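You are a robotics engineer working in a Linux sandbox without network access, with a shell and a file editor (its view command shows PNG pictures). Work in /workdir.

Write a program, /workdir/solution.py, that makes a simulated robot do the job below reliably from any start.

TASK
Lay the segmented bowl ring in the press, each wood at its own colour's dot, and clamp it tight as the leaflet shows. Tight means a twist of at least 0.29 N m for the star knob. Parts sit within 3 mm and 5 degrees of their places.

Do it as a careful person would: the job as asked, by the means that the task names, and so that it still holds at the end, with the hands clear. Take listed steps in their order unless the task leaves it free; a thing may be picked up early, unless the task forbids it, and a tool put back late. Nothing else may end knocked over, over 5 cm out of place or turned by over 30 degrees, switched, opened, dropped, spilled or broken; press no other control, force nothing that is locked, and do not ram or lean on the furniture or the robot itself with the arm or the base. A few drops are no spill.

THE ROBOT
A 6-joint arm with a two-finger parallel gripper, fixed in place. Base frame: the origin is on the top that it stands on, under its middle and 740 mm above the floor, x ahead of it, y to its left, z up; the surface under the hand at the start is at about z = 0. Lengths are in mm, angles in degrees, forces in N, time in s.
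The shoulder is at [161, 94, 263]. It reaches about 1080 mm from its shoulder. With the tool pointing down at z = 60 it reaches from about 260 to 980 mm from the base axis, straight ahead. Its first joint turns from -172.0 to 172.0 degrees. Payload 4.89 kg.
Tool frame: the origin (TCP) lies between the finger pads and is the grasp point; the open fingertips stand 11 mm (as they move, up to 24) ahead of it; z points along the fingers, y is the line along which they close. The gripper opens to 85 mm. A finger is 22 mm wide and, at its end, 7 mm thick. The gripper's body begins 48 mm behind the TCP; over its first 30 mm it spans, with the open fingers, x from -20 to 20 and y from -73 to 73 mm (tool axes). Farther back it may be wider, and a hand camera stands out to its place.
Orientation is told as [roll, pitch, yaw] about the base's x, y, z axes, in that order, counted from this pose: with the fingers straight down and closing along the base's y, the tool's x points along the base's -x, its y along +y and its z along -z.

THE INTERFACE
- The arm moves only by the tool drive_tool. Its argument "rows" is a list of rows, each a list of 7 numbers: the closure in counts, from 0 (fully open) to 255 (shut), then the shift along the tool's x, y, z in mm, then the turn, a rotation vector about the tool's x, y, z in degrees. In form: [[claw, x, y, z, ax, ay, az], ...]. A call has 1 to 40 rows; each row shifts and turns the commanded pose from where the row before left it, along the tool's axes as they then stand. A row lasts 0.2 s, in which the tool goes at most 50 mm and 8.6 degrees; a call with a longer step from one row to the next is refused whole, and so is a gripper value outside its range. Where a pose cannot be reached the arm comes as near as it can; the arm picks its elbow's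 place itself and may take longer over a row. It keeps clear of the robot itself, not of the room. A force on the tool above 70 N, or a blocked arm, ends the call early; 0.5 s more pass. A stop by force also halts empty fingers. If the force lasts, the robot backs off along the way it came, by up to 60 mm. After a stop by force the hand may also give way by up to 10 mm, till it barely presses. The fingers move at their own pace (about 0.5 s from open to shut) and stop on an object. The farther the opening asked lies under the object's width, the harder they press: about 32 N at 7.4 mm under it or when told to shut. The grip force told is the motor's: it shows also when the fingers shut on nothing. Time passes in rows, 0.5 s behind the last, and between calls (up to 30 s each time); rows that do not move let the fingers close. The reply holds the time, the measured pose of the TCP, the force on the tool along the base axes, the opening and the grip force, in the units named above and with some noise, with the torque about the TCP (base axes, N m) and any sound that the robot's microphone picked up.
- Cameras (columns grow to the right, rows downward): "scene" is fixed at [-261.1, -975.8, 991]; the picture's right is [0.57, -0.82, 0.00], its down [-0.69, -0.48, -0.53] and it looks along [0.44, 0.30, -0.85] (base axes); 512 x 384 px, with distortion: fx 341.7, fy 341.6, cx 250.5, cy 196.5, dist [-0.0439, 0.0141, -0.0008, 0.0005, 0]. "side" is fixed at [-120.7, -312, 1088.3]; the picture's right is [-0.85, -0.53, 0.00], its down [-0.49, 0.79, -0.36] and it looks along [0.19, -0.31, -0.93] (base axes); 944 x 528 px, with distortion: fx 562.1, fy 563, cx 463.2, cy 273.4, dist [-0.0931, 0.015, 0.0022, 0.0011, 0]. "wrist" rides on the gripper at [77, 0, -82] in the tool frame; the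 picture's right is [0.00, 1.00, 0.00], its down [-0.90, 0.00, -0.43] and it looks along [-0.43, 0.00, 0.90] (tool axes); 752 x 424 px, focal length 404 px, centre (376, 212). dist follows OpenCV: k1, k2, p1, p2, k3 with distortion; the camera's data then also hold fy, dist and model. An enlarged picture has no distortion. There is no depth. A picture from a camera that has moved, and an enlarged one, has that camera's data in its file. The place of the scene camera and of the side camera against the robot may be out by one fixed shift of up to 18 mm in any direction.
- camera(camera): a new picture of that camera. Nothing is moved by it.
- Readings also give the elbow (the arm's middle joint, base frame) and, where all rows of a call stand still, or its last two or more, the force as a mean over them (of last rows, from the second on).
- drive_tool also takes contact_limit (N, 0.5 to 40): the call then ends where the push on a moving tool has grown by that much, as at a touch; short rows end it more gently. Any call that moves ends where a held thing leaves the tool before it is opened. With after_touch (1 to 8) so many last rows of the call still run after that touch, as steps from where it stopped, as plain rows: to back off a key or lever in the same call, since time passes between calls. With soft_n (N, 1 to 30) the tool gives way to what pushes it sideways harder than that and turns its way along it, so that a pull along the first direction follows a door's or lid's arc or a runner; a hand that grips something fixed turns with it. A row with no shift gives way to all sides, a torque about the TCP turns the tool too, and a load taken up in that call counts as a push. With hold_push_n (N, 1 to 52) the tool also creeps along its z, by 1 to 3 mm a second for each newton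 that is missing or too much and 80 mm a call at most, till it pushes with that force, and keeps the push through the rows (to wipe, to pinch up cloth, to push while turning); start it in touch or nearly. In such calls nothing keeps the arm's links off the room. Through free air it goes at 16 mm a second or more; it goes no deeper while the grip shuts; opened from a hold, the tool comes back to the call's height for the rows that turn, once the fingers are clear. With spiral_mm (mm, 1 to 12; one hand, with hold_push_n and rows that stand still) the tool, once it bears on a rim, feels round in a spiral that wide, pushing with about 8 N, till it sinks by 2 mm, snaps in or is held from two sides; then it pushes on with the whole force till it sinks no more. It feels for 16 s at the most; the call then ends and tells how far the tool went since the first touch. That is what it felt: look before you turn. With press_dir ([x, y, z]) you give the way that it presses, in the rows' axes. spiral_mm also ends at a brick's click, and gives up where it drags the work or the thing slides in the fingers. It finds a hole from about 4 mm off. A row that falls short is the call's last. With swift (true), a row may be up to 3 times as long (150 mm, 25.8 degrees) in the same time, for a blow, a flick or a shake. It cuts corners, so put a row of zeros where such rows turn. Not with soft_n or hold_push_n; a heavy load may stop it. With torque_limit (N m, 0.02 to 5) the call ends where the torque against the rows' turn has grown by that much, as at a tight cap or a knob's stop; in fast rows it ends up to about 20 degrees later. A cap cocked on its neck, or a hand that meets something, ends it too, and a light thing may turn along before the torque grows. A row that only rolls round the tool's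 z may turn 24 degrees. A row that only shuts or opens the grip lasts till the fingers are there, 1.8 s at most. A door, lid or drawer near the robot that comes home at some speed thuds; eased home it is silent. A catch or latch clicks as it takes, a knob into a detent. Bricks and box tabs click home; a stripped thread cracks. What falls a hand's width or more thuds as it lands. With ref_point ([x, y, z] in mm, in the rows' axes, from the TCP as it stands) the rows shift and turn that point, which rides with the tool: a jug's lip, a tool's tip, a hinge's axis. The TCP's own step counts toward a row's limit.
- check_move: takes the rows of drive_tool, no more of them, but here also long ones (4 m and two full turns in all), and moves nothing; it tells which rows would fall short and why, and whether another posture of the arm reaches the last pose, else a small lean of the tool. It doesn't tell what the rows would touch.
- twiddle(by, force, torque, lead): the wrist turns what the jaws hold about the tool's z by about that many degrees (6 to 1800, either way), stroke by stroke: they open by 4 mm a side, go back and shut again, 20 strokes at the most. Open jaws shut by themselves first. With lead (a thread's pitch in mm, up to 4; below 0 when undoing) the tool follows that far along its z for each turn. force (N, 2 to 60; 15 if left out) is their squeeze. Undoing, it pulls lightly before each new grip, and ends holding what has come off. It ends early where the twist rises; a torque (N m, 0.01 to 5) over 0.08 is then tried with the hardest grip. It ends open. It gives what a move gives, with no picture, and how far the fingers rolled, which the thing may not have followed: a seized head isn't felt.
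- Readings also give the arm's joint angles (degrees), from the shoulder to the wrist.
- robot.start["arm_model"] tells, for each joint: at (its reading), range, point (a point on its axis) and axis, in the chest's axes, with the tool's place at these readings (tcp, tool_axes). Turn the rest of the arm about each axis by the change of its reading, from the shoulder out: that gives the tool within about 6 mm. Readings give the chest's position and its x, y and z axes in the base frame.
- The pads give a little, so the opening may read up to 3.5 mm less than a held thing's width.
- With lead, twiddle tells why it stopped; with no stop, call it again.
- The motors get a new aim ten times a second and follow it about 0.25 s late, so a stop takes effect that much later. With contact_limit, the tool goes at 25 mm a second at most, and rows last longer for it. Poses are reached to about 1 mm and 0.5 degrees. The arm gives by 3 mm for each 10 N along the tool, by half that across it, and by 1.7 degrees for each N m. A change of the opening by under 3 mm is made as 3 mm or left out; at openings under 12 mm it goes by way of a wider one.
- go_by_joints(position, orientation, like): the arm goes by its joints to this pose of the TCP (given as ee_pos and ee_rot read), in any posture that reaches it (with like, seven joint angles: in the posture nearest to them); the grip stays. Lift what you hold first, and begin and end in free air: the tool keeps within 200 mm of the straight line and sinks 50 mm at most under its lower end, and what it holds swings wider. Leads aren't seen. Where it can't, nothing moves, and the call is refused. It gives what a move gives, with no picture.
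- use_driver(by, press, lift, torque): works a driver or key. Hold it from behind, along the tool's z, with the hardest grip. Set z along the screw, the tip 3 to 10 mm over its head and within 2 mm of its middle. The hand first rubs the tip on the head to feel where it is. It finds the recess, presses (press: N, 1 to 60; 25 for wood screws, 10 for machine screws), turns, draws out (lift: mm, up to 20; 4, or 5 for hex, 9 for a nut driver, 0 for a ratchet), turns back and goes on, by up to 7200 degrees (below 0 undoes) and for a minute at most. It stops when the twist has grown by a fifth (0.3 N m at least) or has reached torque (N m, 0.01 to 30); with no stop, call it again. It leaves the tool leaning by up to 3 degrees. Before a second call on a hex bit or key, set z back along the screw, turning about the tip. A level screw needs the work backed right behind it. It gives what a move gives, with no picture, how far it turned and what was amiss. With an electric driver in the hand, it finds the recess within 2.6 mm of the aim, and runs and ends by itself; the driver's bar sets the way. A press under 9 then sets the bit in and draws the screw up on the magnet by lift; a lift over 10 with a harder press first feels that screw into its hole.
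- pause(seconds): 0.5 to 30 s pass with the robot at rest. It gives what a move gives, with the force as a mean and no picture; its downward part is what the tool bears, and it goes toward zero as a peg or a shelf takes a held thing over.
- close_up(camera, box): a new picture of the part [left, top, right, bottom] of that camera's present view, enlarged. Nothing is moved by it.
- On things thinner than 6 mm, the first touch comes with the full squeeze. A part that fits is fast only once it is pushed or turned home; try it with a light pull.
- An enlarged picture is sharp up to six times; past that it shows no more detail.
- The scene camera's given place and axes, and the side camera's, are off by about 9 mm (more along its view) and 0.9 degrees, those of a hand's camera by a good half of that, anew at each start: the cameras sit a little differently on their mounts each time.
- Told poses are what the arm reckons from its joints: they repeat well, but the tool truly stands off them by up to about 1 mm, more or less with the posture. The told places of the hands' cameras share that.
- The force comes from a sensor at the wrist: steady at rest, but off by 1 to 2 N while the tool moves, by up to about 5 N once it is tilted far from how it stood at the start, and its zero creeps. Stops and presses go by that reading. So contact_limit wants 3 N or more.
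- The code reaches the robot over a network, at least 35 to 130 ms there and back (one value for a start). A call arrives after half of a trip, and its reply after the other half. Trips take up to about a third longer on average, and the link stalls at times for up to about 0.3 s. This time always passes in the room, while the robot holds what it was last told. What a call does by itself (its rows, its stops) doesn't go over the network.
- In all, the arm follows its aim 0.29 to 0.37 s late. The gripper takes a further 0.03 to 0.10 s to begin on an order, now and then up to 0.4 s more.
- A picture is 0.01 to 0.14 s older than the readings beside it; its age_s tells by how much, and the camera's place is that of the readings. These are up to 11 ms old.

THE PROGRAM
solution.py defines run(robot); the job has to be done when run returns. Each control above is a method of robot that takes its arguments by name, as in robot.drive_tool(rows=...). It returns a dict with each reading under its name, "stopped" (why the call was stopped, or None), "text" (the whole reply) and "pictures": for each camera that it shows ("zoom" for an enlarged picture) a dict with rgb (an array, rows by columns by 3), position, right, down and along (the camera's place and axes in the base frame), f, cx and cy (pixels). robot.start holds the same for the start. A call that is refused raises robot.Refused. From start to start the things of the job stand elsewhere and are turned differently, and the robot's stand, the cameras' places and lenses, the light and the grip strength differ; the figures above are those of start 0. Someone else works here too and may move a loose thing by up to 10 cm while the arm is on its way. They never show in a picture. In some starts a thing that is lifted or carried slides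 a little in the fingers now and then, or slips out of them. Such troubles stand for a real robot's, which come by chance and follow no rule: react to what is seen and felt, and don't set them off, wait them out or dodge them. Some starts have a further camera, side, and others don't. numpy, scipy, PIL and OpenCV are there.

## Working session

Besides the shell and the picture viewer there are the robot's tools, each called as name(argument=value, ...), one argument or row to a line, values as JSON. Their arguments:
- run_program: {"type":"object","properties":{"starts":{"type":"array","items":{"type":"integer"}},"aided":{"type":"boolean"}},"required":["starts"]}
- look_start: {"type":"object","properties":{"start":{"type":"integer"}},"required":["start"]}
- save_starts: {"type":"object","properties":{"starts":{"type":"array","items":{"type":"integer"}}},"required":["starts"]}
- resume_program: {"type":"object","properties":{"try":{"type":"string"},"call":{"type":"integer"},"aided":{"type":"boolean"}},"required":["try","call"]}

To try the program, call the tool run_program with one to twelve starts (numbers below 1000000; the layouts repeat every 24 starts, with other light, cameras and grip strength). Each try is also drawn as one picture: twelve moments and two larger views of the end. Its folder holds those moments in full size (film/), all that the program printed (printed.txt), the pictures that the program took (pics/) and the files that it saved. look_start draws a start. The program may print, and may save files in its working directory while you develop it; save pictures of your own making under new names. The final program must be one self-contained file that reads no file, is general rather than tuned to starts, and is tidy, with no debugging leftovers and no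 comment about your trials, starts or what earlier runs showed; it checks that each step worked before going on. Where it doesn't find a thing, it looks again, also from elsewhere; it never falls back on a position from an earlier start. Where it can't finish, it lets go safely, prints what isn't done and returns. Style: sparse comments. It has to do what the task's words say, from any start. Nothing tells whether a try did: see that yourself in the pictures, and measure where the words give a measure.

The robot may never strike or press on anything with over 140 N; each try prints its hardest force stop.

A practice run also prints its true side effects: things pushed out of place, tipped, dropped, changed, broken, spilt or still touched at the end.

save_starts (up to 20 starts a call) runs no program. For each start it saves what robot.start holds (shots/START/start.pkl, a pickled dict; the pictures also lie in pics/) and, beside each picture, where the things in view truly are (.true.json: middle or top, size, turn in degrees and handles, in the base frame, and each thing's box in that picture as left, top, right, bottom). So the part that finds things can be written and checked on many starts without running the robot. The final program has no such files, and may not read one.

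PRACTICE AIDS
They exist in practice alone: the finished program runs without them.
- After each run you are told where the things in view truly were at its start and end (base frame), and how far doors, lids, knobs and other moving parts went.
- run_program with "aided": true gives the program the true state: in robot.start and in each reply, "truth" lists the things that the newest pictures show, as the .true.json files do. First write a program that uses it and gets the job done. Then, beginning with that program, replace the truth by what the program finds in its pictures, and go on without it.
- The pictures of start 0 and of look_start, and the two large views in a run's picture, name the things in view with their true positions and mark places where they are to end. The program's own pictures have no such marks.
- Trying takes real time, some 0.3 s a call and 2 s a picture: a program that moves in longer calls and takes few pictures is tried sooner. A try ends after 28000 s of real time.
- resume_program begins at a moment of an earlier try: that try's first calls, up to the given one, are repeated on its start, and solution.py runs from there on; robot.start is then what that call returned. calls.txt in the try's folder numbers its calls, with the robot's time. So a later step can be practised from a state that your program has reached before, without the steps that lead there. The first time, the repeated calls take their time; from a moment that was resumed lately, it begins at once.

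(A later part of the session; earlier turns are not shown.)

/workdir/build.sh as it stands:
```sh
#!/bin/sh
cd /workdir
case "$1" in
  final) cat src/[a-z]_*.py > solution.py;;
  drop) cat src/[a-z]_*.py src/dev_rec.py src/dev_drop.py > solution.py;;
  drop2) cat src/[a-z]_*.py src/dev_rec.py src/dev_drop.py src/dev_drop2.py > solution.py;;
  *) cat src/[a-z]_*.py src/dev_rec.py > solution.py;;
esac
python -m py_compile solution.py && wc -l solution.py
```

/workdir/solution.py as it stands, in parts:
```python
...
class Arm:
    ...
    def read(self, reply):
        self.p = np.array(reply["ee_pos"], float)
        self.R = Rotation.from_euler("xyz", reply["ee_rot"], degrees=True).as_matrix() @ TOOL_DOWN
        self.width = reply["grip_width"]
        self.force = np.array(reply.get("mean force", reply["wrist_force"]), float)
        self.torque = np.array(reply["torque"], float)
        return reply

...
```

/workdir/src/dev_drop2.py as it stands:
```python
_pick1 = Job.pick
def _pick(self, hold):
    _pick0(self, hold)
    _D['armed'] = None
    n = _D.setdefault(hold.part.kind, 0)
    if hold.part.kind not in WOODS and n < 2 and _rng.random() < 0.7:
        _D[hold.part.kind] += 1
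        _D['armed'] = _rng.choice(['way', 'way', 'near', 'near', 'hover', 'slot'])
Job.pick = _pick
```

run_program(
  starts=[115,139,143,145,147,130],
  aided=true,
)

```text
start 115: the program ran to its end; ended at 758 s after 494 calls; force stops 0; side effects: none; picture: runs/031_start115/film.png
truly, at the start (base frame, mm): maple segment middle [85.0, -849.0, 11.0], turned -49.0 degrees; walnut segment middle [50.0, -701.0, 11.0], turned 73.0 degrees; maple segment middle [396.0, -812.0, 11.0], turned 70.0 degrees; padauk segment middle [367.0, -746.0, 11.0], turned 67.0 degrees; maple segment middle [291.0, -759.0, 11.0], turned 142.0 degrees; walnut segment middle [264.0, -989.0, 11.0], turned -172.0 degrees; maple segment middle [292.0, -867.0, 11.0], turned -8.0 degrees; padauk segment middle [83.0, -651.0, 11.0], turned 84.0 degrees; maple segment middle [194.0, -737.0, 11.0], turned 72.0 degrees; walnut segment middle [-1.0, -849.0, 11.0], turned -91.0 degrees; maple segment middle [469.0, -897.0, 11.0], turned -113.0 degrees; padauk segment middle [217.0, -814.0, 11.0], turned -46.0 degrees; pressure disc middle [279.0, -309.0, 16.0], turned -163.0 degrees; steel collar middle [104.0, -486.0, 5.0], turned 39.0 degrees; star knob middle [26.0, -442.0, 12.0], turned 10.0 degrees
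truly, at the end (base frame, mm): maple segment middle [250.0, -663.0, 29.0], turned -90.0 degrees; walnut segment middle [286.0, -527.0, 29.0], turned 60.0 degrees; maple segment middle [313.0, -554.0, 29.0], turned 30.0 degrees; padauk segment middle [323.0, -590.0, 29.0], turned 0.0 degrees; maple segment middle [186.0, -554.0, 29.0], turned 150.0 degrees; walnut segment middle [286.0, -653.0, 29.0], turned -60.0 degrees; maple segment middle [313.0, -627.0, 29.0], turned -30.0 degrees; padauk segment middle [213.0, -527.0, 29.0], turned 121.0 degrees; maple segment middle [250.0, -517.0, 29.0], turned 91.0 degrees; walnut segment middle [177.0, -590.0, 29.0], turned -180.0 degrees; maple segment middle [187.0, -626.0, 29.0], turned -150.0 degrees; padauk segment middle [214.0, -653.0, 29.0], turned -119.0 degrees; pressure disc middle [250.0, -590.0, 56.0], turned -163.0 degrees; steel collar middle [250.0, -590.0, 77.0], turned 69.0 degrees; star knob middle [250.0, -590.0, 94.0], turned -11.0 degrees; segment press leaflet middle [548.0, -550.0, 133.0], turned -91.0 degrees
walnut: the part slipped out
walnut: the part wasn't gripped
end: tight=True placed=15 t=758s calls=494 pics=72 cpu=69

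start 139: the program ran to its end; ended at 741 s after 480 calls; force stops 0; side effects: none; picture: runs/031_start139/film.png
truly, at the start (base frame, mm): maple segment middle [84.0, -849.0, 11.0], turned -49.0 degrees; walnut segment middle [49.0, -701.0, 11.0], turned 73.0 degrees; maple segment middle [396.0, -813.0, 11.0], turned 70.0 degrees; padauk segment middle [366.0, -746.0, 11.0], turned 67.0 degrees; maple segment middle [291.0, -759.0, 11.0], turned 142.0 degrees; walnut segment middle [264.0, -989.0, 11.0], turned -172.0 degrees; maple segment middle [292.0, -867.0, 11.0], turned -8.0 degrees; padauk segment middle [83.0, -651.0, 11.0], turned 84.0 degrees; maple segment middle [194.0, -737.0, 11.0], turned 72.0 degrees; walnut segment middle [-1.0, -849.0, 11.0], turned -91.0 degrees; maple segment middle [468.0, -898.0, 11.0], turned -113.0 degrees; padauk segment middle [217.0, -814.0, 11.0], turned -46.0 degrees; pressure disc middle [279.0, -309.0, 16.0], turned -163.0 degrees; steel collar middle [104.0, -486.0, 5.0], turned 39.0 degrees; star knob middle [26.0, -442.0, 12.0], turned 10.0 degrees; green pencil middle [369.0, -115.0, 86.0], turned 90.0 degrees
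truly, at the end (base frame, mm): maple segment middle [250.0, -663.0, 29.0], turned -90.0 degrees; walnut segment middle [286.0, -527.0, 29.0], turned 60.0 degrees; maple segment middle [314.0, -554.0, 29.0], turned 31.0 degrees; padauk segment middle [323.0, -591.0, 29.0], turned 1.0 degrees; maple segment middle [187.0, -554.0, 29.0], turned 150.0 degrees; walnut segment middle [177.0, -590.0, 29.0], turned -180.0 degrees; maple segment middle [314.0, -627.0, 29.0], turned -30.0 degrees; padauk segment middle [214.0, -527.0, 29.0], turned 120.0 degrees; maple segment middle [250.0, -517.0, 29.0], turned 90.0 degrees; walnut segment middle [286.0, -653.0, 29.0], turned -60.0 degrees; maple segment middle [187.0, -626.0, 29.0], turned -150.0 degrees; padauk segment middle [214.0, -653.0, 29.0], turned -120.0 degrees; pressure disc middle [250.0, -591.0, 56.0], turned -163.0 degrees; steel collar middle [250.0, -590.0, 77.0], turned 69.0 degrees; star knob middle [250.0, -590.0, 94.0], turned -13.0 degrees; segment press leaflet middle [548.0, -551.0, 133.0], turned -91.0 degrees
padauk: the part slipped out
disc: the part slipped out
end: tight=True placed=15 t=740s calls=480 pics=70 cpu=74

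start 143: the program ran to its end; ended at 661 s after 476 calls; force stops 0; side effects: none; picture: runs/031_start143/film.png
truly, at the start (base frame, mm): maple segment middle [206.0, -771.0, 11.0], turned -15.0 degrees; walnut segment middle [-33.0, -679.0, 11.0], turned 52.0 degrees; maple segment middle [357.0, -834.0, 11.0], turned 146.0 degrees; padauk segment middle [382.0, -690.0, 11.0], turned 73.0 degrees; maple segment middle [317.0, -714.0, 11.0], turned -2.0 degrees; walnut segment middle [285.0, -964.0, 11.0], turned 6.0 degrees; maple segment middle [280.0, -786.0, 11.0], turned 13.0 degrees; padauk segment middle [7.0, -610.0, 11.0], turned -59.0 degrees; maple segment middle [147.0, -706.0, 11.0], turned 46.0 degrees; walnut segment middle [138.0, -778.0, 11.0], turned -120.0 degrees; maple segment middle [194.0, -986.0, 11.0], turned 118.0 degrees; padauk segment middle [279.0, -872.0, 11.0], turned -6.0 degrees; pressure disc middle [275.0, -205.0, 16.0], turned -13.0 degrees; steel collar middle [170.0, -364.0, 5.0], turned -131.0 degrees; star knob middle [15.0, -441.0, 12.0], turned 21.0 degrees
truly, at the end (base frame, mm): maple segment middle [250.0, -613.0, 29.0], turned -90.0 degrees; walnut segment middle [286.0, -477.0, 29.0], turned 60.0 degrees; maple segment middle [187.0, -504.0, 29.0], turned 150.0 degrees; padauk segment middle [323.0, -539.0, 29.0], turned 0.0 degrees; maple segment middle [313.0, -576.0, 29.0], turned -30.0 degrees; walnut segment middle [177.0, -540.0, 29.0], turned -180.0 degrees; maple segment middle [313.0, -503.0, 29.0], turned 30.0 degrees; padauk segment middle [214.0, -603.0, 29.0], turned -120.0 degrees; maple segment middle [250.0, -467.0, 29.0], turned 91.0 degrees; walnut segment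 middle [287.0, -603.0, 29.0], turned -60.0 degrees; maple segment middle [187.0, -576.0, 29.0], turned -149.0 degrees; padauk segment middle [213.0, -477.0, 29.0], turned 120.0 degrees; pressure disc middle [250.0, -540.0, 56.0], turned -13.0 degrees; steel collar middle [250.0, -540.0, 77.0], turned -132.0 degrees; star knob middle [250.0, -540.0, 94.0], turned 16.0 degrees; segment press leaflet middle [518.0, -444.0, 133.0], turned -88.0 degrees
walnut: the part wasn't gripped
end: tight=True placed=15 t=661s calls=476 pics=70 cpu=51

start 145: the program ran to its end; ended at 693 s after 441 calls; force stops 0; side effects: none; picture: runs/031_start145/film.png
truly, at the start (base frame, mm): maple segment middle [277.0, -713.0, 11.0], turned 13.0 degrees; walnut segment middle [185.0, -708.0, 11.0], turned -157.0 degrees; maple segment middle [350.0, -798.0, 11.0], turned 91.0 degrees; padauk segment middle [365.0, -635.0, 11.0], turned 115.0 degrees; maple segment middle [306.0, -579.0, 11.0], turned 80.0 degrees; walnut segment middle [282.0, -783.0, 11.0], turned -180.0 degrees; maple segment middle [385.0, -697.0, 11.0], turned 21.0 degrees; padauk segment middle [132.0, -514.0, 11.0], turned 92.0 degrees; maple segment middle [176.0, -599.0, 11.0], turned 39.0 degrees; walnut segment middle [272.0, -897.0, 11.0], turned 165.0 degrees; maple segment middle [525.0, -801.0, 11.0], turned 31.0 degrees; padauk segment middle [223.0, -790.0, 11.0], turned -18.0 degrees; pressure disc middle [375.0, -115.0, 16.0], turned 76.0 degrees; steel collar middle [123.0, -425.0, 5.0], turned -56.0 degrees; star knob middle [72.0, -274.0, 12.0], turned -127.0 degrees; segment press leaflet middle [591.0, -440.0, 133.0], turned -90.0 degrees
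truly, at the end (base frame, mm): maple segment middle [364.0, -475.0, 29.0], turned -29.0 degrees; walnut segment middle [338.0, -502.0, 29.0], turned -59.0 degrees; maple segment middle [237.0, -404.0, 29.0], turned 150.0 degrees; padauk segment middle [373.0, -439.0, 29.0], turned 1.0 degrees; maple segment middle [237.0, -477.0, 29.0], turned -150.0 degrees; walnut segment middle [227.0, -440.0, 29.0], turned -180.0 degrees; maple segment middle [364.0, -403.0, 29.0], turned 30.0 degrees; padauk segment middle [264.0, -377.0, 29.0], turned 120.0 degrees; maple segment middle [300.0, -367.0, 29.0], turned 90.0 degrees; walnut segment middle [337.0, -377.0, 29.0], turned 60.0 degrees; maple segment middle [301.0, -512.0, 29.0], turned -90.0 degrees; padauk segment middle [264.0, -503.0, 29.0], turned -120.0 degrees; pressure disc middle [301.0, -440.0, 56.0], turned 46.0 degrees; steel collar middle [300.0, -441.0, 77.0], turned -28.0 degrees; star knob middle [300.0, -440.0, 94.0], turned -125.0 degrees; segment press leaflet middle [591.0, -440.0, 133.0], turned -90.0 degrees
end: tight=True placed=15 t=693s calls=441 pics=61 cpu=48

start 147: the program ran to its end; ended at 690 s after 454 calls; force stops 0; side effects: none; picture: runs/031_start147/film.png
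truly, at the start (base frame, mm): maple segment middle [268.0, -740.0, 11.0], turned 69.0 degrees; walnut segment middle [178.0, -739.0, 11.0], turned 17.0 degrees; maple segment middle [423.0, -801.0, 11.0], turned 54.0 degrees; padauk segment middle [386.0, -740.0, 11.0], turned -75.0 degrees; maple segment middle [327.0, -725.0, 11.0], turned -5.0 degrees; walnut segment middle [133.0, -840.0, 11.0], turned -23.0 degrees; maple segment middle [321.0, -805.0, 11.0], turned -171.0 degrees; padauk segment middle [137.0, -673.0, 11.0], turned 41.0 degrees; maple segment middle [273.0, -685.0, 11.0], turned 93.0 degrees; walnut segment middle [190.0, -860.0, 11.0], turned -5.0 degrees; maple segment middle [529.0, -859.0, 11.0], turned -136.0 degrees; padauk segment middle [317.0, -927.0, 11.0], turned -18.0 degrees; pressure disc middle [273.0, -267.0, 16.0], turned 168.0 degrees; steel collar middle [102.0, -423.0, 5.0], turned 115.0 degrees; star knob middle [18.0, -397.0, 12.0], turned 100.0 degrees; green pencil middle [339.0, -65.0, 86.0], turned 90.0 degrees
truly, at the end (base frame, mm): maple segment middle [300.0, -467.0, 29.0], turned 90.0 degrees; walnut segment middle [337.0, -477.0, 29.0], turned 60.0 degrees; maple segment middle [363.0, -504.0, 29.0], turned 30.0 degrees; padauk segment middle [263.0, -603.0, 29.0], turned -120.0 degrees; maple segment middle [363.0, -576.0, 29.0], turned -30.0 degrees; walnut segment middle [336.0, -603.0, 29.0], turned -60.0 degrees; maple segment middle [237.0, -576.0, 29.0], turned -151.0 degrees; padauk segment middle [264.0, -476.0, 29.0], turned 120.0 degrees; maple segment middle [238.0, -503.0, 29.0], turned 150.0 degrees; walnut segment middle [228.0, -539.0, 29.0], turned 180.0 degrees; maple segment middle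 [300.0, -613.0, 29.0], turned -90.0 degrees; padauk segment middle [373.0, -540.0, 29.0], turned 0.0 degrees; pressure disc middle [300.0, -540.0, 56.0], turned 168.0 degrees; steel collar middle [300.0, -540.0, 77.0], turned 145.0 degrees; star knob middle [300.0, -540.0, 94.0], turned 111.0 degrees; segment press leaflet middle [591.0, -498.0, 133.0], turned -89.0 degrees
end: tight=True placed=15 t=690s calls=454 pics=61 cpu=49

start 130: the program ran to its end; ended at 632 s after 426 calls; force stops 0; side effects: none; picture: runs/031_start130/film.png
truly, at the start (base frame, mm): maple segment middle [163.0, -621.0, 11.0], turned -130.0 degrees; walnut segment middle [195.0, -732.0, 11.0], turned 23.0 degrees; maple segment middle [436.0, -704.0, 11.0], turned 143.0 degrees; padauk segment middle [426.0, -630.0, 11.0], turned -31.0 degrees; maple segment middle [325.0, -618.0, 11.0], turned 14.0 degrees; walnut segment middle [257.0, -730.0, 11.0], turned -126.0 degrees; maple segment middle [356.0, -702.0, 11.0], turned 170.0 degrees; padauk segment middle [127.0, -470.0, 11.0], turned 133.0 degrees; maple segment middle [263.0, -664.0, 11.0], turned 25.0 degrees; walnut segment middle [138.0, -851.0, 11.0], turned 116.0 degrees; maple segment middle [389.0, -782.0, 11.0], turned 65.0 degrees; padauk segment middle [329.0, -853.0, 11.0], turned -170.0 degrees; pressure disc middle [344.0, -149.0, 16.0], turned -3.0 degrees; steel collar middle [180.0, -185.0, 5.0], turned -7.0 degrees; star knob middle [70.0, -362.0, 12.0], turned -33.0 degrees
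truly, at the end (base frame, mm): maple segment middle [237.0, -477.0, 29.0], turned -149.0 degrees; walnut segment middle [338.0, -378.0, 29.0], turned 60.0 degrees; maple segment middle [301.0, -367.0, 29.0], turned 90.0 degrees; padauk segment middle [373.0, -441.0, 29.0], turned 0.0 degrees; maple segment middle [364.0, -404.0, 29.0], turned 30.0 degrees; walnut segment middle [337.0, -503.0, 29.0], turned -60.0 degrees; maple segment middle [236.0, -405.0, 29.0], turned 151.0 degrees; padauk segment middle [262.0, -378.0, 29.0], turned 121.0 degrees; maple segment middle [364.0, -477.0, 29.0], turned -30.0 degrees; walnut segment middle [227.0, -441.0, 29.0], turned -179.0 degrees; maple segment middle [300.0, -513.0, 29.0], turned -90.0 degrees; padauk segment middle [264.0, -503.0, 29.0], turned -120.0 degrees; pressure disc middle [301.0, -440.0, 56.0], turned -32.0 degrees; steel collar middle [300.0, -440.0, 77.0], turned -7.0 degrees; star knob middle [300.0, -440.0, 94.0], turned -38.0 degrees; segment press leaflet middle [584.0, -440.0, 133.0], turned -87.0 degrees
end: tight=True placed=15 t=632s calls=426 pics=58 cpu=46
```

```bash
cd /workdir; cat src/c_view.py src/d_press.py
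```

```text
def ramp(x, low, high):
    return np.clip((x - low) / (high - low), 0, 1).astype(np.float32)


def grid(centre, half, pitch, z):
    steps = np.arange(-half, half + pitch / 2, pitch)
    x, y = np.meshgrid(centre[0] + steps, centre[1] + steps, indexing="ij")
    return np.stack([x, y, np.full_like(x, z)], -1)


def ring_mean(image, seen, pitch, inner, outer):
    """Mean of a top view over a ring round every point, and the share of the ring that is seen."""
    n = int(outer / pitch) + 1
    r = np.hypot(*np.mgrid[-n:n + 1, -n:n + 1]) * pitch
    kernel = ((r >= inner) & (r <= outer)).astype(np.float32)
    kernel /= kernel.sum()
    seen = seen.astype(np.float32)
    share = cv2.filter2D(seen, -1, kernel, borderType=cv2.BORDER_CONSTANT)
    total = cv2.filter2D(image * seen, -1, kernel, borderType=cv2.BORDER_CONSTANT)
    return total / np.maximum(share, 1e-3), share


def peaks(score, least, spacing):
    """Indices of the local maxima above `least`, the highest first."""
    found = np.argwhere((score == maximum_filter(score, spacing)) & (score > least))
    return sorted(map(tuple, found), key=lambda i: -score[i])


class View:
    """A picture with the pose of its camera."""

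    def __init__(self, picture, tool=None, opening=None):
        self.rgb = np.asarray(picture["rgb"], np.float32)
        self.focal = np.array([picture["f"], picture.get("fy", picture["f"])])
        self.centre = np.array([picture["cx"], picture["cy"]])
        self.dist = picture.get("dist")
        self.p = np.array(picture["position"], float)
        self.R = np.array([picture["right"], picture["down"], picture["along"]], float).T
        self.tool, self.opening = tool, opening
        smooth = cv2.GaussianBlur(self.rgb, (0, 0), 0.7)
        self.log = np.log(smooth + 6.0)
        self.smooth = np.dstack([smooth, cv2.GaussianBlur(self.rgb.mean(axis=2), (0, 0), 4.0) + 12.0])
        self.open = np.ones(self.rgb.shape[:2], np.float32)
        self.hues = self.coloured = None

    def mount(self, error):
        p, R = self.tool
        self.p, self.R = p + R @ (LENS_AT + error[:3]), R @ LENS_AXES @ turn(error[3:])
        return self

    def hide(self, corners):
        """Masks what a convex solid with these corners covers."""
        depth = (corners - self.p) @ self.R[:, 2] - 20.0
        cuts = [a + (b - a) * da / (da - db) for a, da in zip(corners, depth) if da > 0
                for b, db in zip(corners, depth) if db <= 0]
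        if depth.max() > 0:
            pixels = self.project(np.array([*corners[depth > 0], *cuts]))
            cv2.fillConvexPoly(self.open, cv2.convexHull(pixels.round().astype(np.int32)), 0.0)

    def hide_fingers(self):
        p, R = self.tool
        half, tip = self.opening / 2, finger_reach(self.opening)
        for section in (((-0.5, 1.5), (9, 1.5), (-0.5, -40), (17, -40)), ((5, -8), (15, -8), (5, -50), (30, -50)),
                        ((8, -36), (30, -36), (8, -70), (60, -70))):
            for side in (1, -1):
                corners = [(x, side * (half + y), tip + z) for x in (-12.5, 13.5) for y, z in section]
                self.hide(p + np.array(corners) @ R.T)

    def tint(self, table):
        """Tells the woods apart by how much redder and yellower than the table they are."""
        soft = np.log(cv2.GaussianBlur(self.rgb, (0, 0), 1.0) + 6.0) - table
        red, yellow = soft[..., 0] - soft[..., 1], soft[..., 1] - soft[..., 2]
        wood = ramp(red + 0.7 * yellow + 0.12 * np.clip(soft[..., 1], -1, 0.5), 0.09, 0.19)
        padauk, dark = ramp(red, 0.38, 0.55), ramp(red - 0.5 * yellow - 0.05 * soft[..., 1], 0.05, 0.13)
        grey = ramp(red, -0.15, -0.1) * (1 - wood)
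        self.hues = {"padauk": padauk, "walnut": wood * dark * (1 - padauk), "maple": wood * (1 - dark),
                     "disc": wood, "collar": grey, "knob": grey}
        self.coloured = np.maximum(wood, ramp(np.hypot(red, yellow), 0.25, 0.35))

    def project(self, points):
        q = (points - self.p) @ self.R
        q = q[..., :2] / np.maximum(q[..., 2:], 1.0)
        if self.dist is not None:
            k1, k2, p1, p2, k3 = self.dist
            x, y = np.moveaxis(np.clip(q, -1.5, 1.5), -1, 0)
            r2 = x * x + y * y
            s = 1 + r2 * (k1 + r2 * (k2 + r2 * k3))
            q = np.stack([x * s + 2 * p1 * x * y + p2 * (r2 + 2 * x * x),
                          y * s + 2 * p2 * x * y + p1 * (r2 + 2 * y * y)], -1)
        return q * self.focal + self.centre

    def scale(self, point):
        """Pixels to the millimetre at a point."""
        return self.focal[0] / max((point - self.p) @ self.R[:, 2], 1.0)

    def at(self, image, pixels):
        """Samples an image between its pixels; outside of it the value is 0."""
        flat = np.asarray(pixels, np.float32).reshape(-1, 2)
        rows = np.pad(flat, ((0, -len(flat) % 512), (0, 0))).reshape(-1, 512, 2)
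        values = cv2.remap(image, np.clip(rows, -9, 9999), None, cv2.INTER_LINEAR)
        return values.reshape(-1, *image.shape[2:])[:len(flat)].reshape(np.shape(pixels)[:-1] + image.shape[2:])

    def sample(self, image, points):
        return self.at(image, self.project(points))

    def sees(self, points):
        return self.sample(self.open, points) > 0.99


def spot_press(view):
    """Score and place of the best match for wood, blue channel, wooden fence and blue plate."""
    points = grid((0, 0), 1100, 3.0, PLATE_TOP + 3)
    seen = view.sees(points)
    warmth = view.sample(view.log[..., 0] - view.log[..., 2], points)
    rings = [ring_mean(warmth, seen, 3.0, *r) for r in ((15, 54), (66, 80), (87, 95), (101, 122))]
    boss, channel, fence, plate = (mean for mean, _ in rings)
    score = np.minimum.reduce([(boss - channel) / 2, (boss - plate) / 2, fence - channel, fence - plate])
    score[np.minimum.reduce([share for _, share in rings]) < 0.6] = 0
    best = np.unravel_index(np.argmax(score), score.shape)
    return float(score[best]), at_height(points[best], 0)


class Press:
    """The press: its middle, its turn and the wood that each of its twelve dots asks for."""

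    def __init__(self, view, centre):
        around = heading(np.arange(0, 360, 30.0))
        shifts = grid((0, 0), 6, 1.5, 0).reshape(-1, 3)
        best = -np.inf
        for yaw in np.arange(0, 30, 0.75):
            dots = centre + shifts[:, None] + DOT_CIRCLE * heading(yaw + np.arange(0, 360, 30.0)) + PLATE_TOP * UP
            rim, beside = (view.sample(view.log[..., 1], dots[:, :, None] + r * around) for r in (7.8, 11))
            score = np.median(rim - beside, axis=2).mean(axis=1)
            if score.max() > best:
                best, self.yaw, self.centre = score.max(), yaw, centre + shifts[score.argmax()]
        beside_screws = np.r_[40:360:90, 50:360:90]
        corners = [self.centre + 146 * heading(self.yaw + step + beside_screws) + PLATE_TOP * UP for step in (0, 30, 60)]
        warmth = [np.median(view.sample(view.log[..., 0] - view.log[..., 2], c)) for c in corners]
        self.yaw += 30 * np.argmin(warmth)
        self.woods = None

    def corners(self, margin=0.0):
        flat = self.centre + (PLATE_HALF + margin) * np.sqrt(2) * heading(self.yaw + np.arange(45, 360, 90))
        return np.r_[flat, flat + PLATE_TOP * UP]

    def bearings(self):
        return self.yaw + np.arange(0, 360, 30.0)

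    def dots(self):
        return self.centre + DOT_CIRCLE * heading(self.bearings()) + PLATE_TOP * UP

    def slot(self, k):
        """Pose of a segment's middle when it lies at dot k."""
        p = self.centre + SLOT_CIRCLE * heading(self.bearings()[k])
        return at_height(p, PLATE_TOP + SEG_HEIGHT / 2), turn(self.bearings()[k] * UP)

    def find_dots(self, view, search):
        """Pixels of the dots' middles, from the outer edges of their white rims."""
        around, green = heading(np.arange(0, 360, 12.0)), view.log[..., 1]

        def rim_contrast(middles):
            rim, beside = (view.sample(green, middles[..., None, :] + r * around[::2]) for r in (7.8, 10.8))
            return np.median(np.clip(rim - beside, -1, 1), axis=-1)

        shifts = grid((0, 0), search, 1.0, 0).reshape(-1, 1, 3)
        common = shifts[rim_contrast(self.dots() + shifts).mean(axis=1).argmax()]
        radii, found = np.arange(7.0, 11.0, 0.1), {}
        for k, middle in enumerate(self.dots() + common):
            near = grid(middle, 3, 0.5, middle[2]).reshape(-1, 3)
            middle = near[rim_contrast(near).argmax()]
            if not view.sees(middle + 11 * around).all():
                continue
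            for _ in range(2):
                profile = view.sample(view.rgb[..., 1], middle + around[:, None] * radii[:, None])
                fall = cv2.GaussianBlur(-np.diff(profile, axis=1), (0, 0), 3.5, sigmaY=0.01)
                edge = radii[fall.argmax(axis=1)] + 0.05
                fit = least_squares(lambda x: edge - x[2] - around[:, :2] @ x[:2], [0, 0, DOT_RADIUS],
                                    loss="cauchy", f_scale=0.15)
                middle = middle + [*fit.x[:2], 0]
            if np.mean(np.abs(fit.fun) < 0.35) > 0.8 and abs(fit.x[2] - DOT_RADIUS) < 0.9:
                found[k] = view.project(middle)
        return found

    def calibrate(self, sightings):
        """Fits the press's pose and the hand camera's mounting error; returns that and the misfit."""
        def misfit(x):
            self.centre, self.yaw = x[6:9], x[9]
            dots = self.dots()
            errors = [view.mount(x[:6]).project(dots[list(found)]) - list(found.values())
                      for view, found in sightings if found]
            prior = np.r_[x[:3] / 5, x[3:6] / 0.6, x[8] / 0.3] * 0.3
            return np.r_[np.concatenate(errors).ravel(), prior]

        fit = least_squares(misfit, np.r_[np.zeros(6), self.centre, self.yaw], loss="soft_l1", f_scale=0.4)
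        misfit(fit.x)
        return fit.x[:6], float(np.sqrt(np.mean(fit.fun[:-7] ** 2)))

    def read_colours(self, sightings):
        patch = grid((0, 0), 3, 1.5, 0).reshape(-1, 3)
        boss, colours = self.centre + FENCE_TOP * UP + 35 * heading(self.bearings()), []
        for k, middle in enumerate(self.dots()):
            seen = [view.sample(view.log, middle + patch).mean(axis=0) - np.median(view.sample(view.log, boss), axis=0)
                    for view, found in sightings if k in found]
            if not seen:
                return False
            colours.append(np.median(seen, axis=0))
        red, green, _ = np.array(colours).T
        self.woods = ["padauk" if r - g > 0.55 else "maple" if g > -0.5 else "walnut" for r, g in zip(red, green)]
        return True

    def table_colour(self, view):
        points = np.concatenate([self.centre + r * heading(np.arange(0, 360, 3.0)) for r in (185, 200, 215)])
        colours = view.sample(view.log, points[view.sees(points)])
        return np.median(colours - colours[:, 1:2], axis=0) + np.median(colours[:, 1])
```

```bash
cd /workdir; cat src/e_parts.py
```

```text
class Shape:
    """A rigid shape, as points along its edges with their directions and the normals of the two faces there."""

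    def __init__(self, size, edges, core, hidden=()):
        self.size, self.core = np.array(size, float), np.array(core, float)
        self.points, self.tangents, self.faces = (np.concatenate(part) for part in zip(*edges))
        self.skin = np.array([*self.points, *hidden])

    def match(self, view, p, R, blur, wood=None):
        """How well the picture shows the shape at each of the poses, from 0 to about 1."""
        rays = np.einsum("bi,bij->bj", view.p - p, R)[:, None] - self.points
        facing = (np.einsum("bni,nfi->bnf", rays, self.faces) > 0).sum(axis=2)
        used = facing.any(axis=0)
        place = lambda local: view.project(p[:, None] + local @ R.transpose(0, 2, 1))
        facing, points = facing[:, used], self.points[used]
        pixels = place(points)
        along = place(points + self.tangents[used]) - pixels
        length = np.linalg.norm(along, axis=2) + 1e-9
        across = along[..., ::-1] * [1, -1] / length[..., None]
        across *= np.sign(dot(across, place(points + self.faces[used].sum(axis=1)) - pixels))[..., None]
        across *= max(blur * view.scale(p[0]), 0.9)
        seen = np.minimum(view.at(view.open, pixels + across), view.at(view.open, pixels - across))
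        outer, inner = view.at(view.smooth, pixels + across), view.at(view.smooth, pixels - across)
        step = np.linalg.norm((outer - inner)[..., :3], axis=2) / ((outer + inner)[..., 3] / 2 + 1)
        edge = step / (step + 0.15)
        outline, crease = (facing == 1) * length, (facing == 2) * length * (0.4 if blur < 1.2 else 0.0)
        if wood is not None:
            within, beyond = view.at(view.hues[wood], pixels - across), view.at(view.hues[wood], pixels + across)
            edge = np.where(facing == 1, 0.6 * edge + 0.4 * (within - beyond), edge)
        weight = outline + crease
        score = (weight * seen * edge).sum(axis=1) / (weight * (0.75 * seen + 0.25)).sum(axis=1)
        if wood is not None:
            core = place(self.core)
            visible = view.at(view.open, core)
            score *= ((view.at(view.hues[wood], core) * visible).sum(axis=1) + 0.1) / (visible.sum(axis=1) + 0.2)
        return score


def lathe(profile, count, lobes=0.0):
    """Edges of a round body, from its profile as (radius, height) going up the outside and into the hole."""
    angles = np.arange(count) * 360.0 / count
    out, sway = heading(angles), np.radians(6 * angles)[:, None]
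    profile, edges = np.array(profile, float), []
    normals = unit(np.diff(profile, axis=0))[:, ::-1] * [1, -1]
    for (radius, height), faces in zip(profile[1:-1], zip(normals[:-1], normals[1:])):
        wave = lobes if radius > 20 else 0.0
        tangents = unit(np.cross(UP, out) * radius - out * 6 * wave * np.sin(sway))
        sideways = np.cross(tangents, UP)
        edges.append((out * (radius + wave * np.cos(sway)) + height * UP, tangents,
                      np.stack([sideways * r + UP * z for r, z in faces], 1)))
    return edges


def segment_shape():
    slant, half = (SEG_LONG - SEG_SHORT) / 2 / SEG_DEPTH, SEG_HEIGHT / 2

    def level(inset, z):
        x = SEG_DEPTH / 2 - inset
        return np.array([[sx * x, sy * ((SEG_LONG + SEG_SHORT) / 4 + sx * x * slant - inset), z]
                         for sx, sy in ((1, -1), (1, 1), (-1, 1), (-1, -1))])

    levels = [level(1, -half), level(0, 1 - half), level(0, half - 1), level(1, half)]
    walls = [unit(np.cross(np.roll(low, -1, 0) - low, high - low)) for low, high in zip(levels, levels[1:])]
    walls = [np.tile(-UP, (4, 1)), *walls, np.tile(UP, (4, 1))]
    lines = [(ring[i - 1], ring[i], walls[k][i - 1], walls[k + 1][i - 1])
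             for k, ring in enumerate(levels) for i in range(4)]
    lines += [(levels[1][i], levels[2][i], walls[2][i - 1], walls[2][i]) for i in range(4)]
    edges = []
    for a, b, *faces in lines:
        count = round(np.linalg.norm(b - a) / 4.5)
        t = (np.arange(count)[:, None] + 0.5) / count
        edges.append((a + t * (b - a), np.tile(unit(b - a), (count, 1)), np.tile(faces, (count, 1, 1))))
    return Shape((SEG_DEPTH, SEG_LONG, SEG_HEIGHT), edges, list(product((-7, 7), (-12, 0, 12), (-7, 7))))


SEGMENT = segment_shape()
SHAPES = {
    "padauk": SEGMENT, "walnut": SEGMENT, "maple": SEGMENT,
    "disc": Shape((152, 152, 32), lathe([(0, -16), (76, -15.6), (76, -4.4), (0, -4)], 60)
                  + lathe([(23, 0), (23, 15.3), (22.3, 16), (6, 16), (5.4, 15)], 24),
                  55 * heading(np.arange(0, 360, 30.0)) - 4 * UP, hidden=70 * heading(np.arange(0, 360, 30.0)) - 16 * UP),
    "collar": Shape((34, 34, 10), lathe([(0, -5), (16, -5), (17, -4), (17, 4), (16, 5), (0, 5)], 36)
                    + lathe([(9, 5), (6.4, 5), (5.4, 4), (5.4, 0)], 14), 12 * heading(np.arange(0, 360, 45.0)) + 5 * UP),
    "knob": Shape((50, 50, 24), lathe([(0, 0), (23.4, 0), (23.4, 10), (0, 20)], 48, lobes=1.7)
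                  + lathe([(9, 12), (6.5, 12), (5.5, 11)], 12)
                  + lathe([(4, -11.8), (5.3, -12), (11.6, -12), (14, -11.7)], 18),
                  14 * heading(np.arange(0, 360, 45.0)) + 11 * UP),
}
WOODS = ("padauk", "walnut", "maple")


def climb(score, start, spread, blurs, count=260):
    """Cross-entropy search for the best score, which is sharpened from round to round."""
    random = np.random.default_rng(0)
    mean, cover = np.array(start, float), np.diag(np.square(spread))
    for blur in blurs:
        tries = np.vstack([mean, random.multivariate_normal(mean, cover, count)])
        best = tries[np.argsort(-score(tries, blur))[:count // 14]]
        offsets = best - best[:8].mean(axis=0)
        mean, cover = best[:8].mean(axis=0), 0.15 * cover + 1.3 * offsets.T @ offsets / len(best)
    return mean, float(score(mean[None], blurs[-1])[0])


@dataclass(eq=False)
class Part:
    """A loose part, with the pose of its middle and how well a picture showed it there."""

    kind: str
    p: np.ndarray
    R: np.ndarray
    score: float = 0.0
    scale: float = 0.0
    astray: bool = False  # it has fallen or slid, and may lie anyhow

    @property
    def shape(self):
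        return SHAPES[self.kind]

    def outline(self):
        return self.p + self.shape.skin @ self.R.T

    def bottom(self):
        return self.outline()[:, 2].min()

    def radius(self):
        return self.shape.size.max() / 2

    def top(self, up):
        """The axis that is to point upward; a segment may lie either way up, so it is the one nearer to `up`."""
        return self.R[:, 2] * (-1 if self.kind in WOODS and up @ self.R[:, 2] < 0 else 1)

    def upright(self):
        return self.top(UP)[2] > 0.995

    def overlaps(self, other):
        return np.linalg.norm(self.p - other.p) < 0.45 * (self.shape.size[0] + other.shape.size[0])

    def has_its_hue(self, views):
        core = self.p + self.shape.core @ self.R.T
        hues = np.concatenate([view.sample(view.hues[self.kind], core)[view.sees(core)] for view in views])
        return len(hues) >= len(core) / 2 and hues.mean() > 0.7

    def refit(self, views, freedoms, blurs=(3, 2, 1.5, 1, 0.7, 0.4, 0.3), pull=0.0, colour=True):
        """The best match within the freedoms, each of them a likely (shift, turn) in the base frame."""
        freedoms, wood = np.array(freedoms, float), self.kind if colour and self.kind in WOODS else None

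        def poses(x):
            return self.p + x @ freedoms[:, 0], turn(x @ freedoms[:, 1]) @ self.R

        def score(x, blur):
            matches = [self.shape.match(view, *poses(x), blur, wood) for view in views]
            return np.mean(matches, axis=0) - pull * np.linalg.norm(x, axis=1)

        x, best = climb(score, np.zeros(len(freedoms)), np.ones(len(freedoms)), blurs)
        return Part(self.kind, *poses(x), best + pull * np.linalg.norm(x), views[0].scale(self.p))


def sliding(shift, spin):
    return [(shift * np.eye(3)[0], 0 * UP), (shift * np.eye(3)[1], 0 * UP), (0 * UP, spin * UP)]


def floating(shift, spin):
    return [(shift * axis, 0 * UP) for axis in np.eye(3)] + [(0 * UP, spin * axis) for axis in np.eye(3)]


def fit_segment(view, wood, seed):
    yaws, places = np.arange(0, 360, 15.0), grid(seed, 5, 5, seed[2]).reshape(-1, 3)
    p, R = np.repeat(places, len(yaws), 0), np.tile(turn(yaws[:, None] * UP), (len(places), 1, 1))
    scores = SEGMENT.match(view, p, R, 4.0, wood).reshape(len(places), -1)
    by_yaw = scores.max(axis=0)
    tops = [k for k in np.argsort(-by_yaw) if by_yaw[k] >= max(by_yaw[k - 1], by_yaw[(k + 1) % len(yaws)])]
    starts = [Part(wood, places[scores[:, k].argmax()], R[k]) for k in tops[:3] if by_yaw[k] > 0.6 * by_yaw.max()]
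    fits = [part.refit([view], sliding(2.5, 7), (3, 2, 1.5, 1)) for part in starts]
    return max(fits, key=lambda part: part.score).refit([view], sliding(0.5, 1.5), (0.7, 0.4, 0.3))


def segment_seeds(view, middle, half):
    points = grid(middle, half, 2.5, SEG_HEIGHT / 2)
    seen = view.sees(points)
    for wood in WOODS:
        image = view.sample(view.hues[wood], points) * seen
        around = ring_mean(image, seen, 2.5, 38, 48)[0]
        score = cv2.GaussianBlur(image, (0, 0), 3.2) - 0.8 * around
        yield from ((wood, points[i]) for i in peaks(score, 0.42, 11))


def round_seeds(view, kind, middle, half):
    """Places where the edges of a top view run round the part's rim and its hole."""
    radius, z, pitch = {"disc": (76, 12, 2.5), "collar": (17, 10, 1.25), "knob": (23, 21, 1.5)}[kind]
    points = grid(middle, half, pitch, z)
    top = cv2.GaussianBlur(view.sample(view.log, points), (0, 0), 0.8)
    seen = cv2.erode(view.sees(points).astype(np.float32), np.ones((5, 5)))
    slope = (cv2.Sobel(top, -1, 0, 1) + 1j * cv2.Sobel(top, -1, 1, 0)) / 8
    lines = seen * (slope**2).sum(axis=2) / ((np.abs(slope) ** 2).sum(axis=2) + 0.002)
    score = 0.0
    for r, width, weight in ((radius, 2.5 if kind == "knob" else pitch, 1.0), (5.5, pitch, 0.5 * (kind != "disc"))):
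        n = int(r / pitch) + 4
        offset = (np.arange(-n, n + 1)[:, None] + 1j * np.arange(-n, n + 1)) * pitch + 1e-6
        ring = np.abs(np.abs(offset) - r) <= width
        kernel = ring * (offset / np.abs(offset)) ** 2 / ring.sum()
        score = score + weight * sum(cv2.filter2D(np.float32(part(lines)), -1, np.float32(part(kernel)))
                                     for part in (np.real, np.imag))
    return [(score[i], at_height(points[i], SHAPES[kind].size[2] / 2)) for i in peaks(score, 0.2, 15)]


def fit_round(view, kind, seed):
    yaws = (0, 20, 40) if kind == "knob" else (0,)
    fits = [Part(kind, seed, turn(yaw * UP)).refit([view], sliding(2, 6 * (kind == "knob")), (2, 1.5, 1, 0.7, 0.4, 0.3))
            for yaw in yaws]
    return max(fits, key=lambda part: part.score)


def find_parts(view, kinds, middle, half):
    """The loose parts that the picture shows within a square of the table."""
    found, rounds = [], []

    def keep(part, least):
        if part.score > least and view.sees(part.outline()).mean() > 0.7:
            if not any(part.overlaps(other) for other in found):
                found.append(part)

    for kind, least in (("disc", 0.35), ("knob", 0.6), ("collar", 0.75)):
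        for strength, seed in round_seeds(view, kind, middle, half)[:6] if kind in kinds else ():
            core = seed + SHAPES[kind].core
            core = core[view.sees(core)]
            if strength > least and len(core):
                wooden = view.sample(view.coloured, core).mean()
                if wooden > 0.6 if kind == "disc" else wooden < 0.5:
                    rounds.append(fit_round(view, kind, seed))
    for part in sorted(rounds, key=lambda part: -part.score):
        keep(part, 0.45)
    for wood, seed in segment_seeds(view, middle, half):
        if wood in kinds and all(apart(seed, other.p) > other.shape.size[0] / 2 for other in found):
            keep(fit_segment(view, wood, seed), 0.46)
    return found


def fallen_attitudes(kind):
    if kind in WOODS:
        rests = [turn(t) for t in ((0, 0, 0), (0, 90, 0), (0, -90, 0), (25, 0, 0), (-25, 0, 0), (0, 25, 0), (0, -25, 0))]
        rests += [turn([-90, 0, 0]) @ turn([0, 0, -15])]
    else:
        rests = [turn([tilt, 0, 0]) for tilt in ((5, 45, 90, 180) if kind == "knob" else (5, 25))]
    return [turn(yaw * UP) @ rest for rest in rests for yaw in range(0, 360, 20 if kind in WOODS else 40)]


def find_fallen(views, kind, floors, guesses):
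    """The best matches, in any attitude, for a part that has come down on one of these points or at a guessed pose."""
    shape, wood, starts = SHAPES[kind], kind if kind in WOODS else None, []
    if kind != "disc":
        floors = floors[np.min([view.sample(view.hues[kind], floors + 16 * UP) for view in views], axis=0) > 0.4]
    for R in fallen_attitudes(kind) if len(floors) else ():
        p = floors - (shape.skin @ R[2]).min() * UP
        scores = sum(shape.match(view, p, np.tile(R, (len(p), 1, 1)), 3.0, wood) for view in views)
        starts += [Part(kind, p[k], R, scores[k]) for k in np.argsort(-scores)[:8]]
    chosen = [Part(kind, *pose) for pose in guesses]
    for part in sorted(starts, key=lambda part: -part.score):
        if len(chosen) < 30 and sum(np.linalg.norm(part.p - other.p) < 14 for other in chosen) < 4:
            chosen.append(part)
    fits = [part.refit(views, floating(2.5, 7), (3, 2.5, 2, 1.5, 1, 1, 0.7, 0.5, 0.4)) for part in chosen]
    return [part for part in fits if wood or part.has_its_hue(views)]
```

```bash
cd /workdir; ./build.sh final; python - <<'E'
import re
s=open('/workdir/solution.py').read()
print(max(len(l) for l in s.splitlines()), 'open(' in s, 'truth' in s, 'pickle' in s)
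print([l.strip() for l in s.splitlines() if '#' in l])
print([l.strip() for l in s.splitlines() if 'print(' in l])
E
python -m pyflakes solution.py 2>&1 | head; md5sum solution.py; tail -c 300 solution.py | cat -A | tail -3
```

```text
1552 solution.py
122 False False False
["SWING_LIMIT = 117.0  # of the first joint; the arm meets the robot's body up to 10 degrees sooner", 'STACK = {"disc": 56.0, "collar": 77.0, "knob": 104.0}  # where their middles come to rest on the rod', "WORK_SPAN = 450.0  # how far from the press, towards the robot, the job's parts are looked for", 'astray: bool = False  # it has fallen or slid, and may lie anyhow', 'bias: np.ndarray = None  # how far off the hand camera saw the part when it was gripped', 'if kind != "collar":  # the other parts may have tipped over and still look much as if they stood', 'hold.part.score = hold.part.scale = 0.0  # the picture from here outranks all earlier ones']
['print(f"{kind}: {why}")', 'print(f"Stopped: {why}. Not done: {job.left_to_do()}.")']
python3.13: No module named pyflakes
025ad20fe1066f9fb16f2452f77589ab  solution.py
        print(f"Stopped: {why}. Not done: {job.left_to_do()}.")$
    finally:$
        job.withdraw()$
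```

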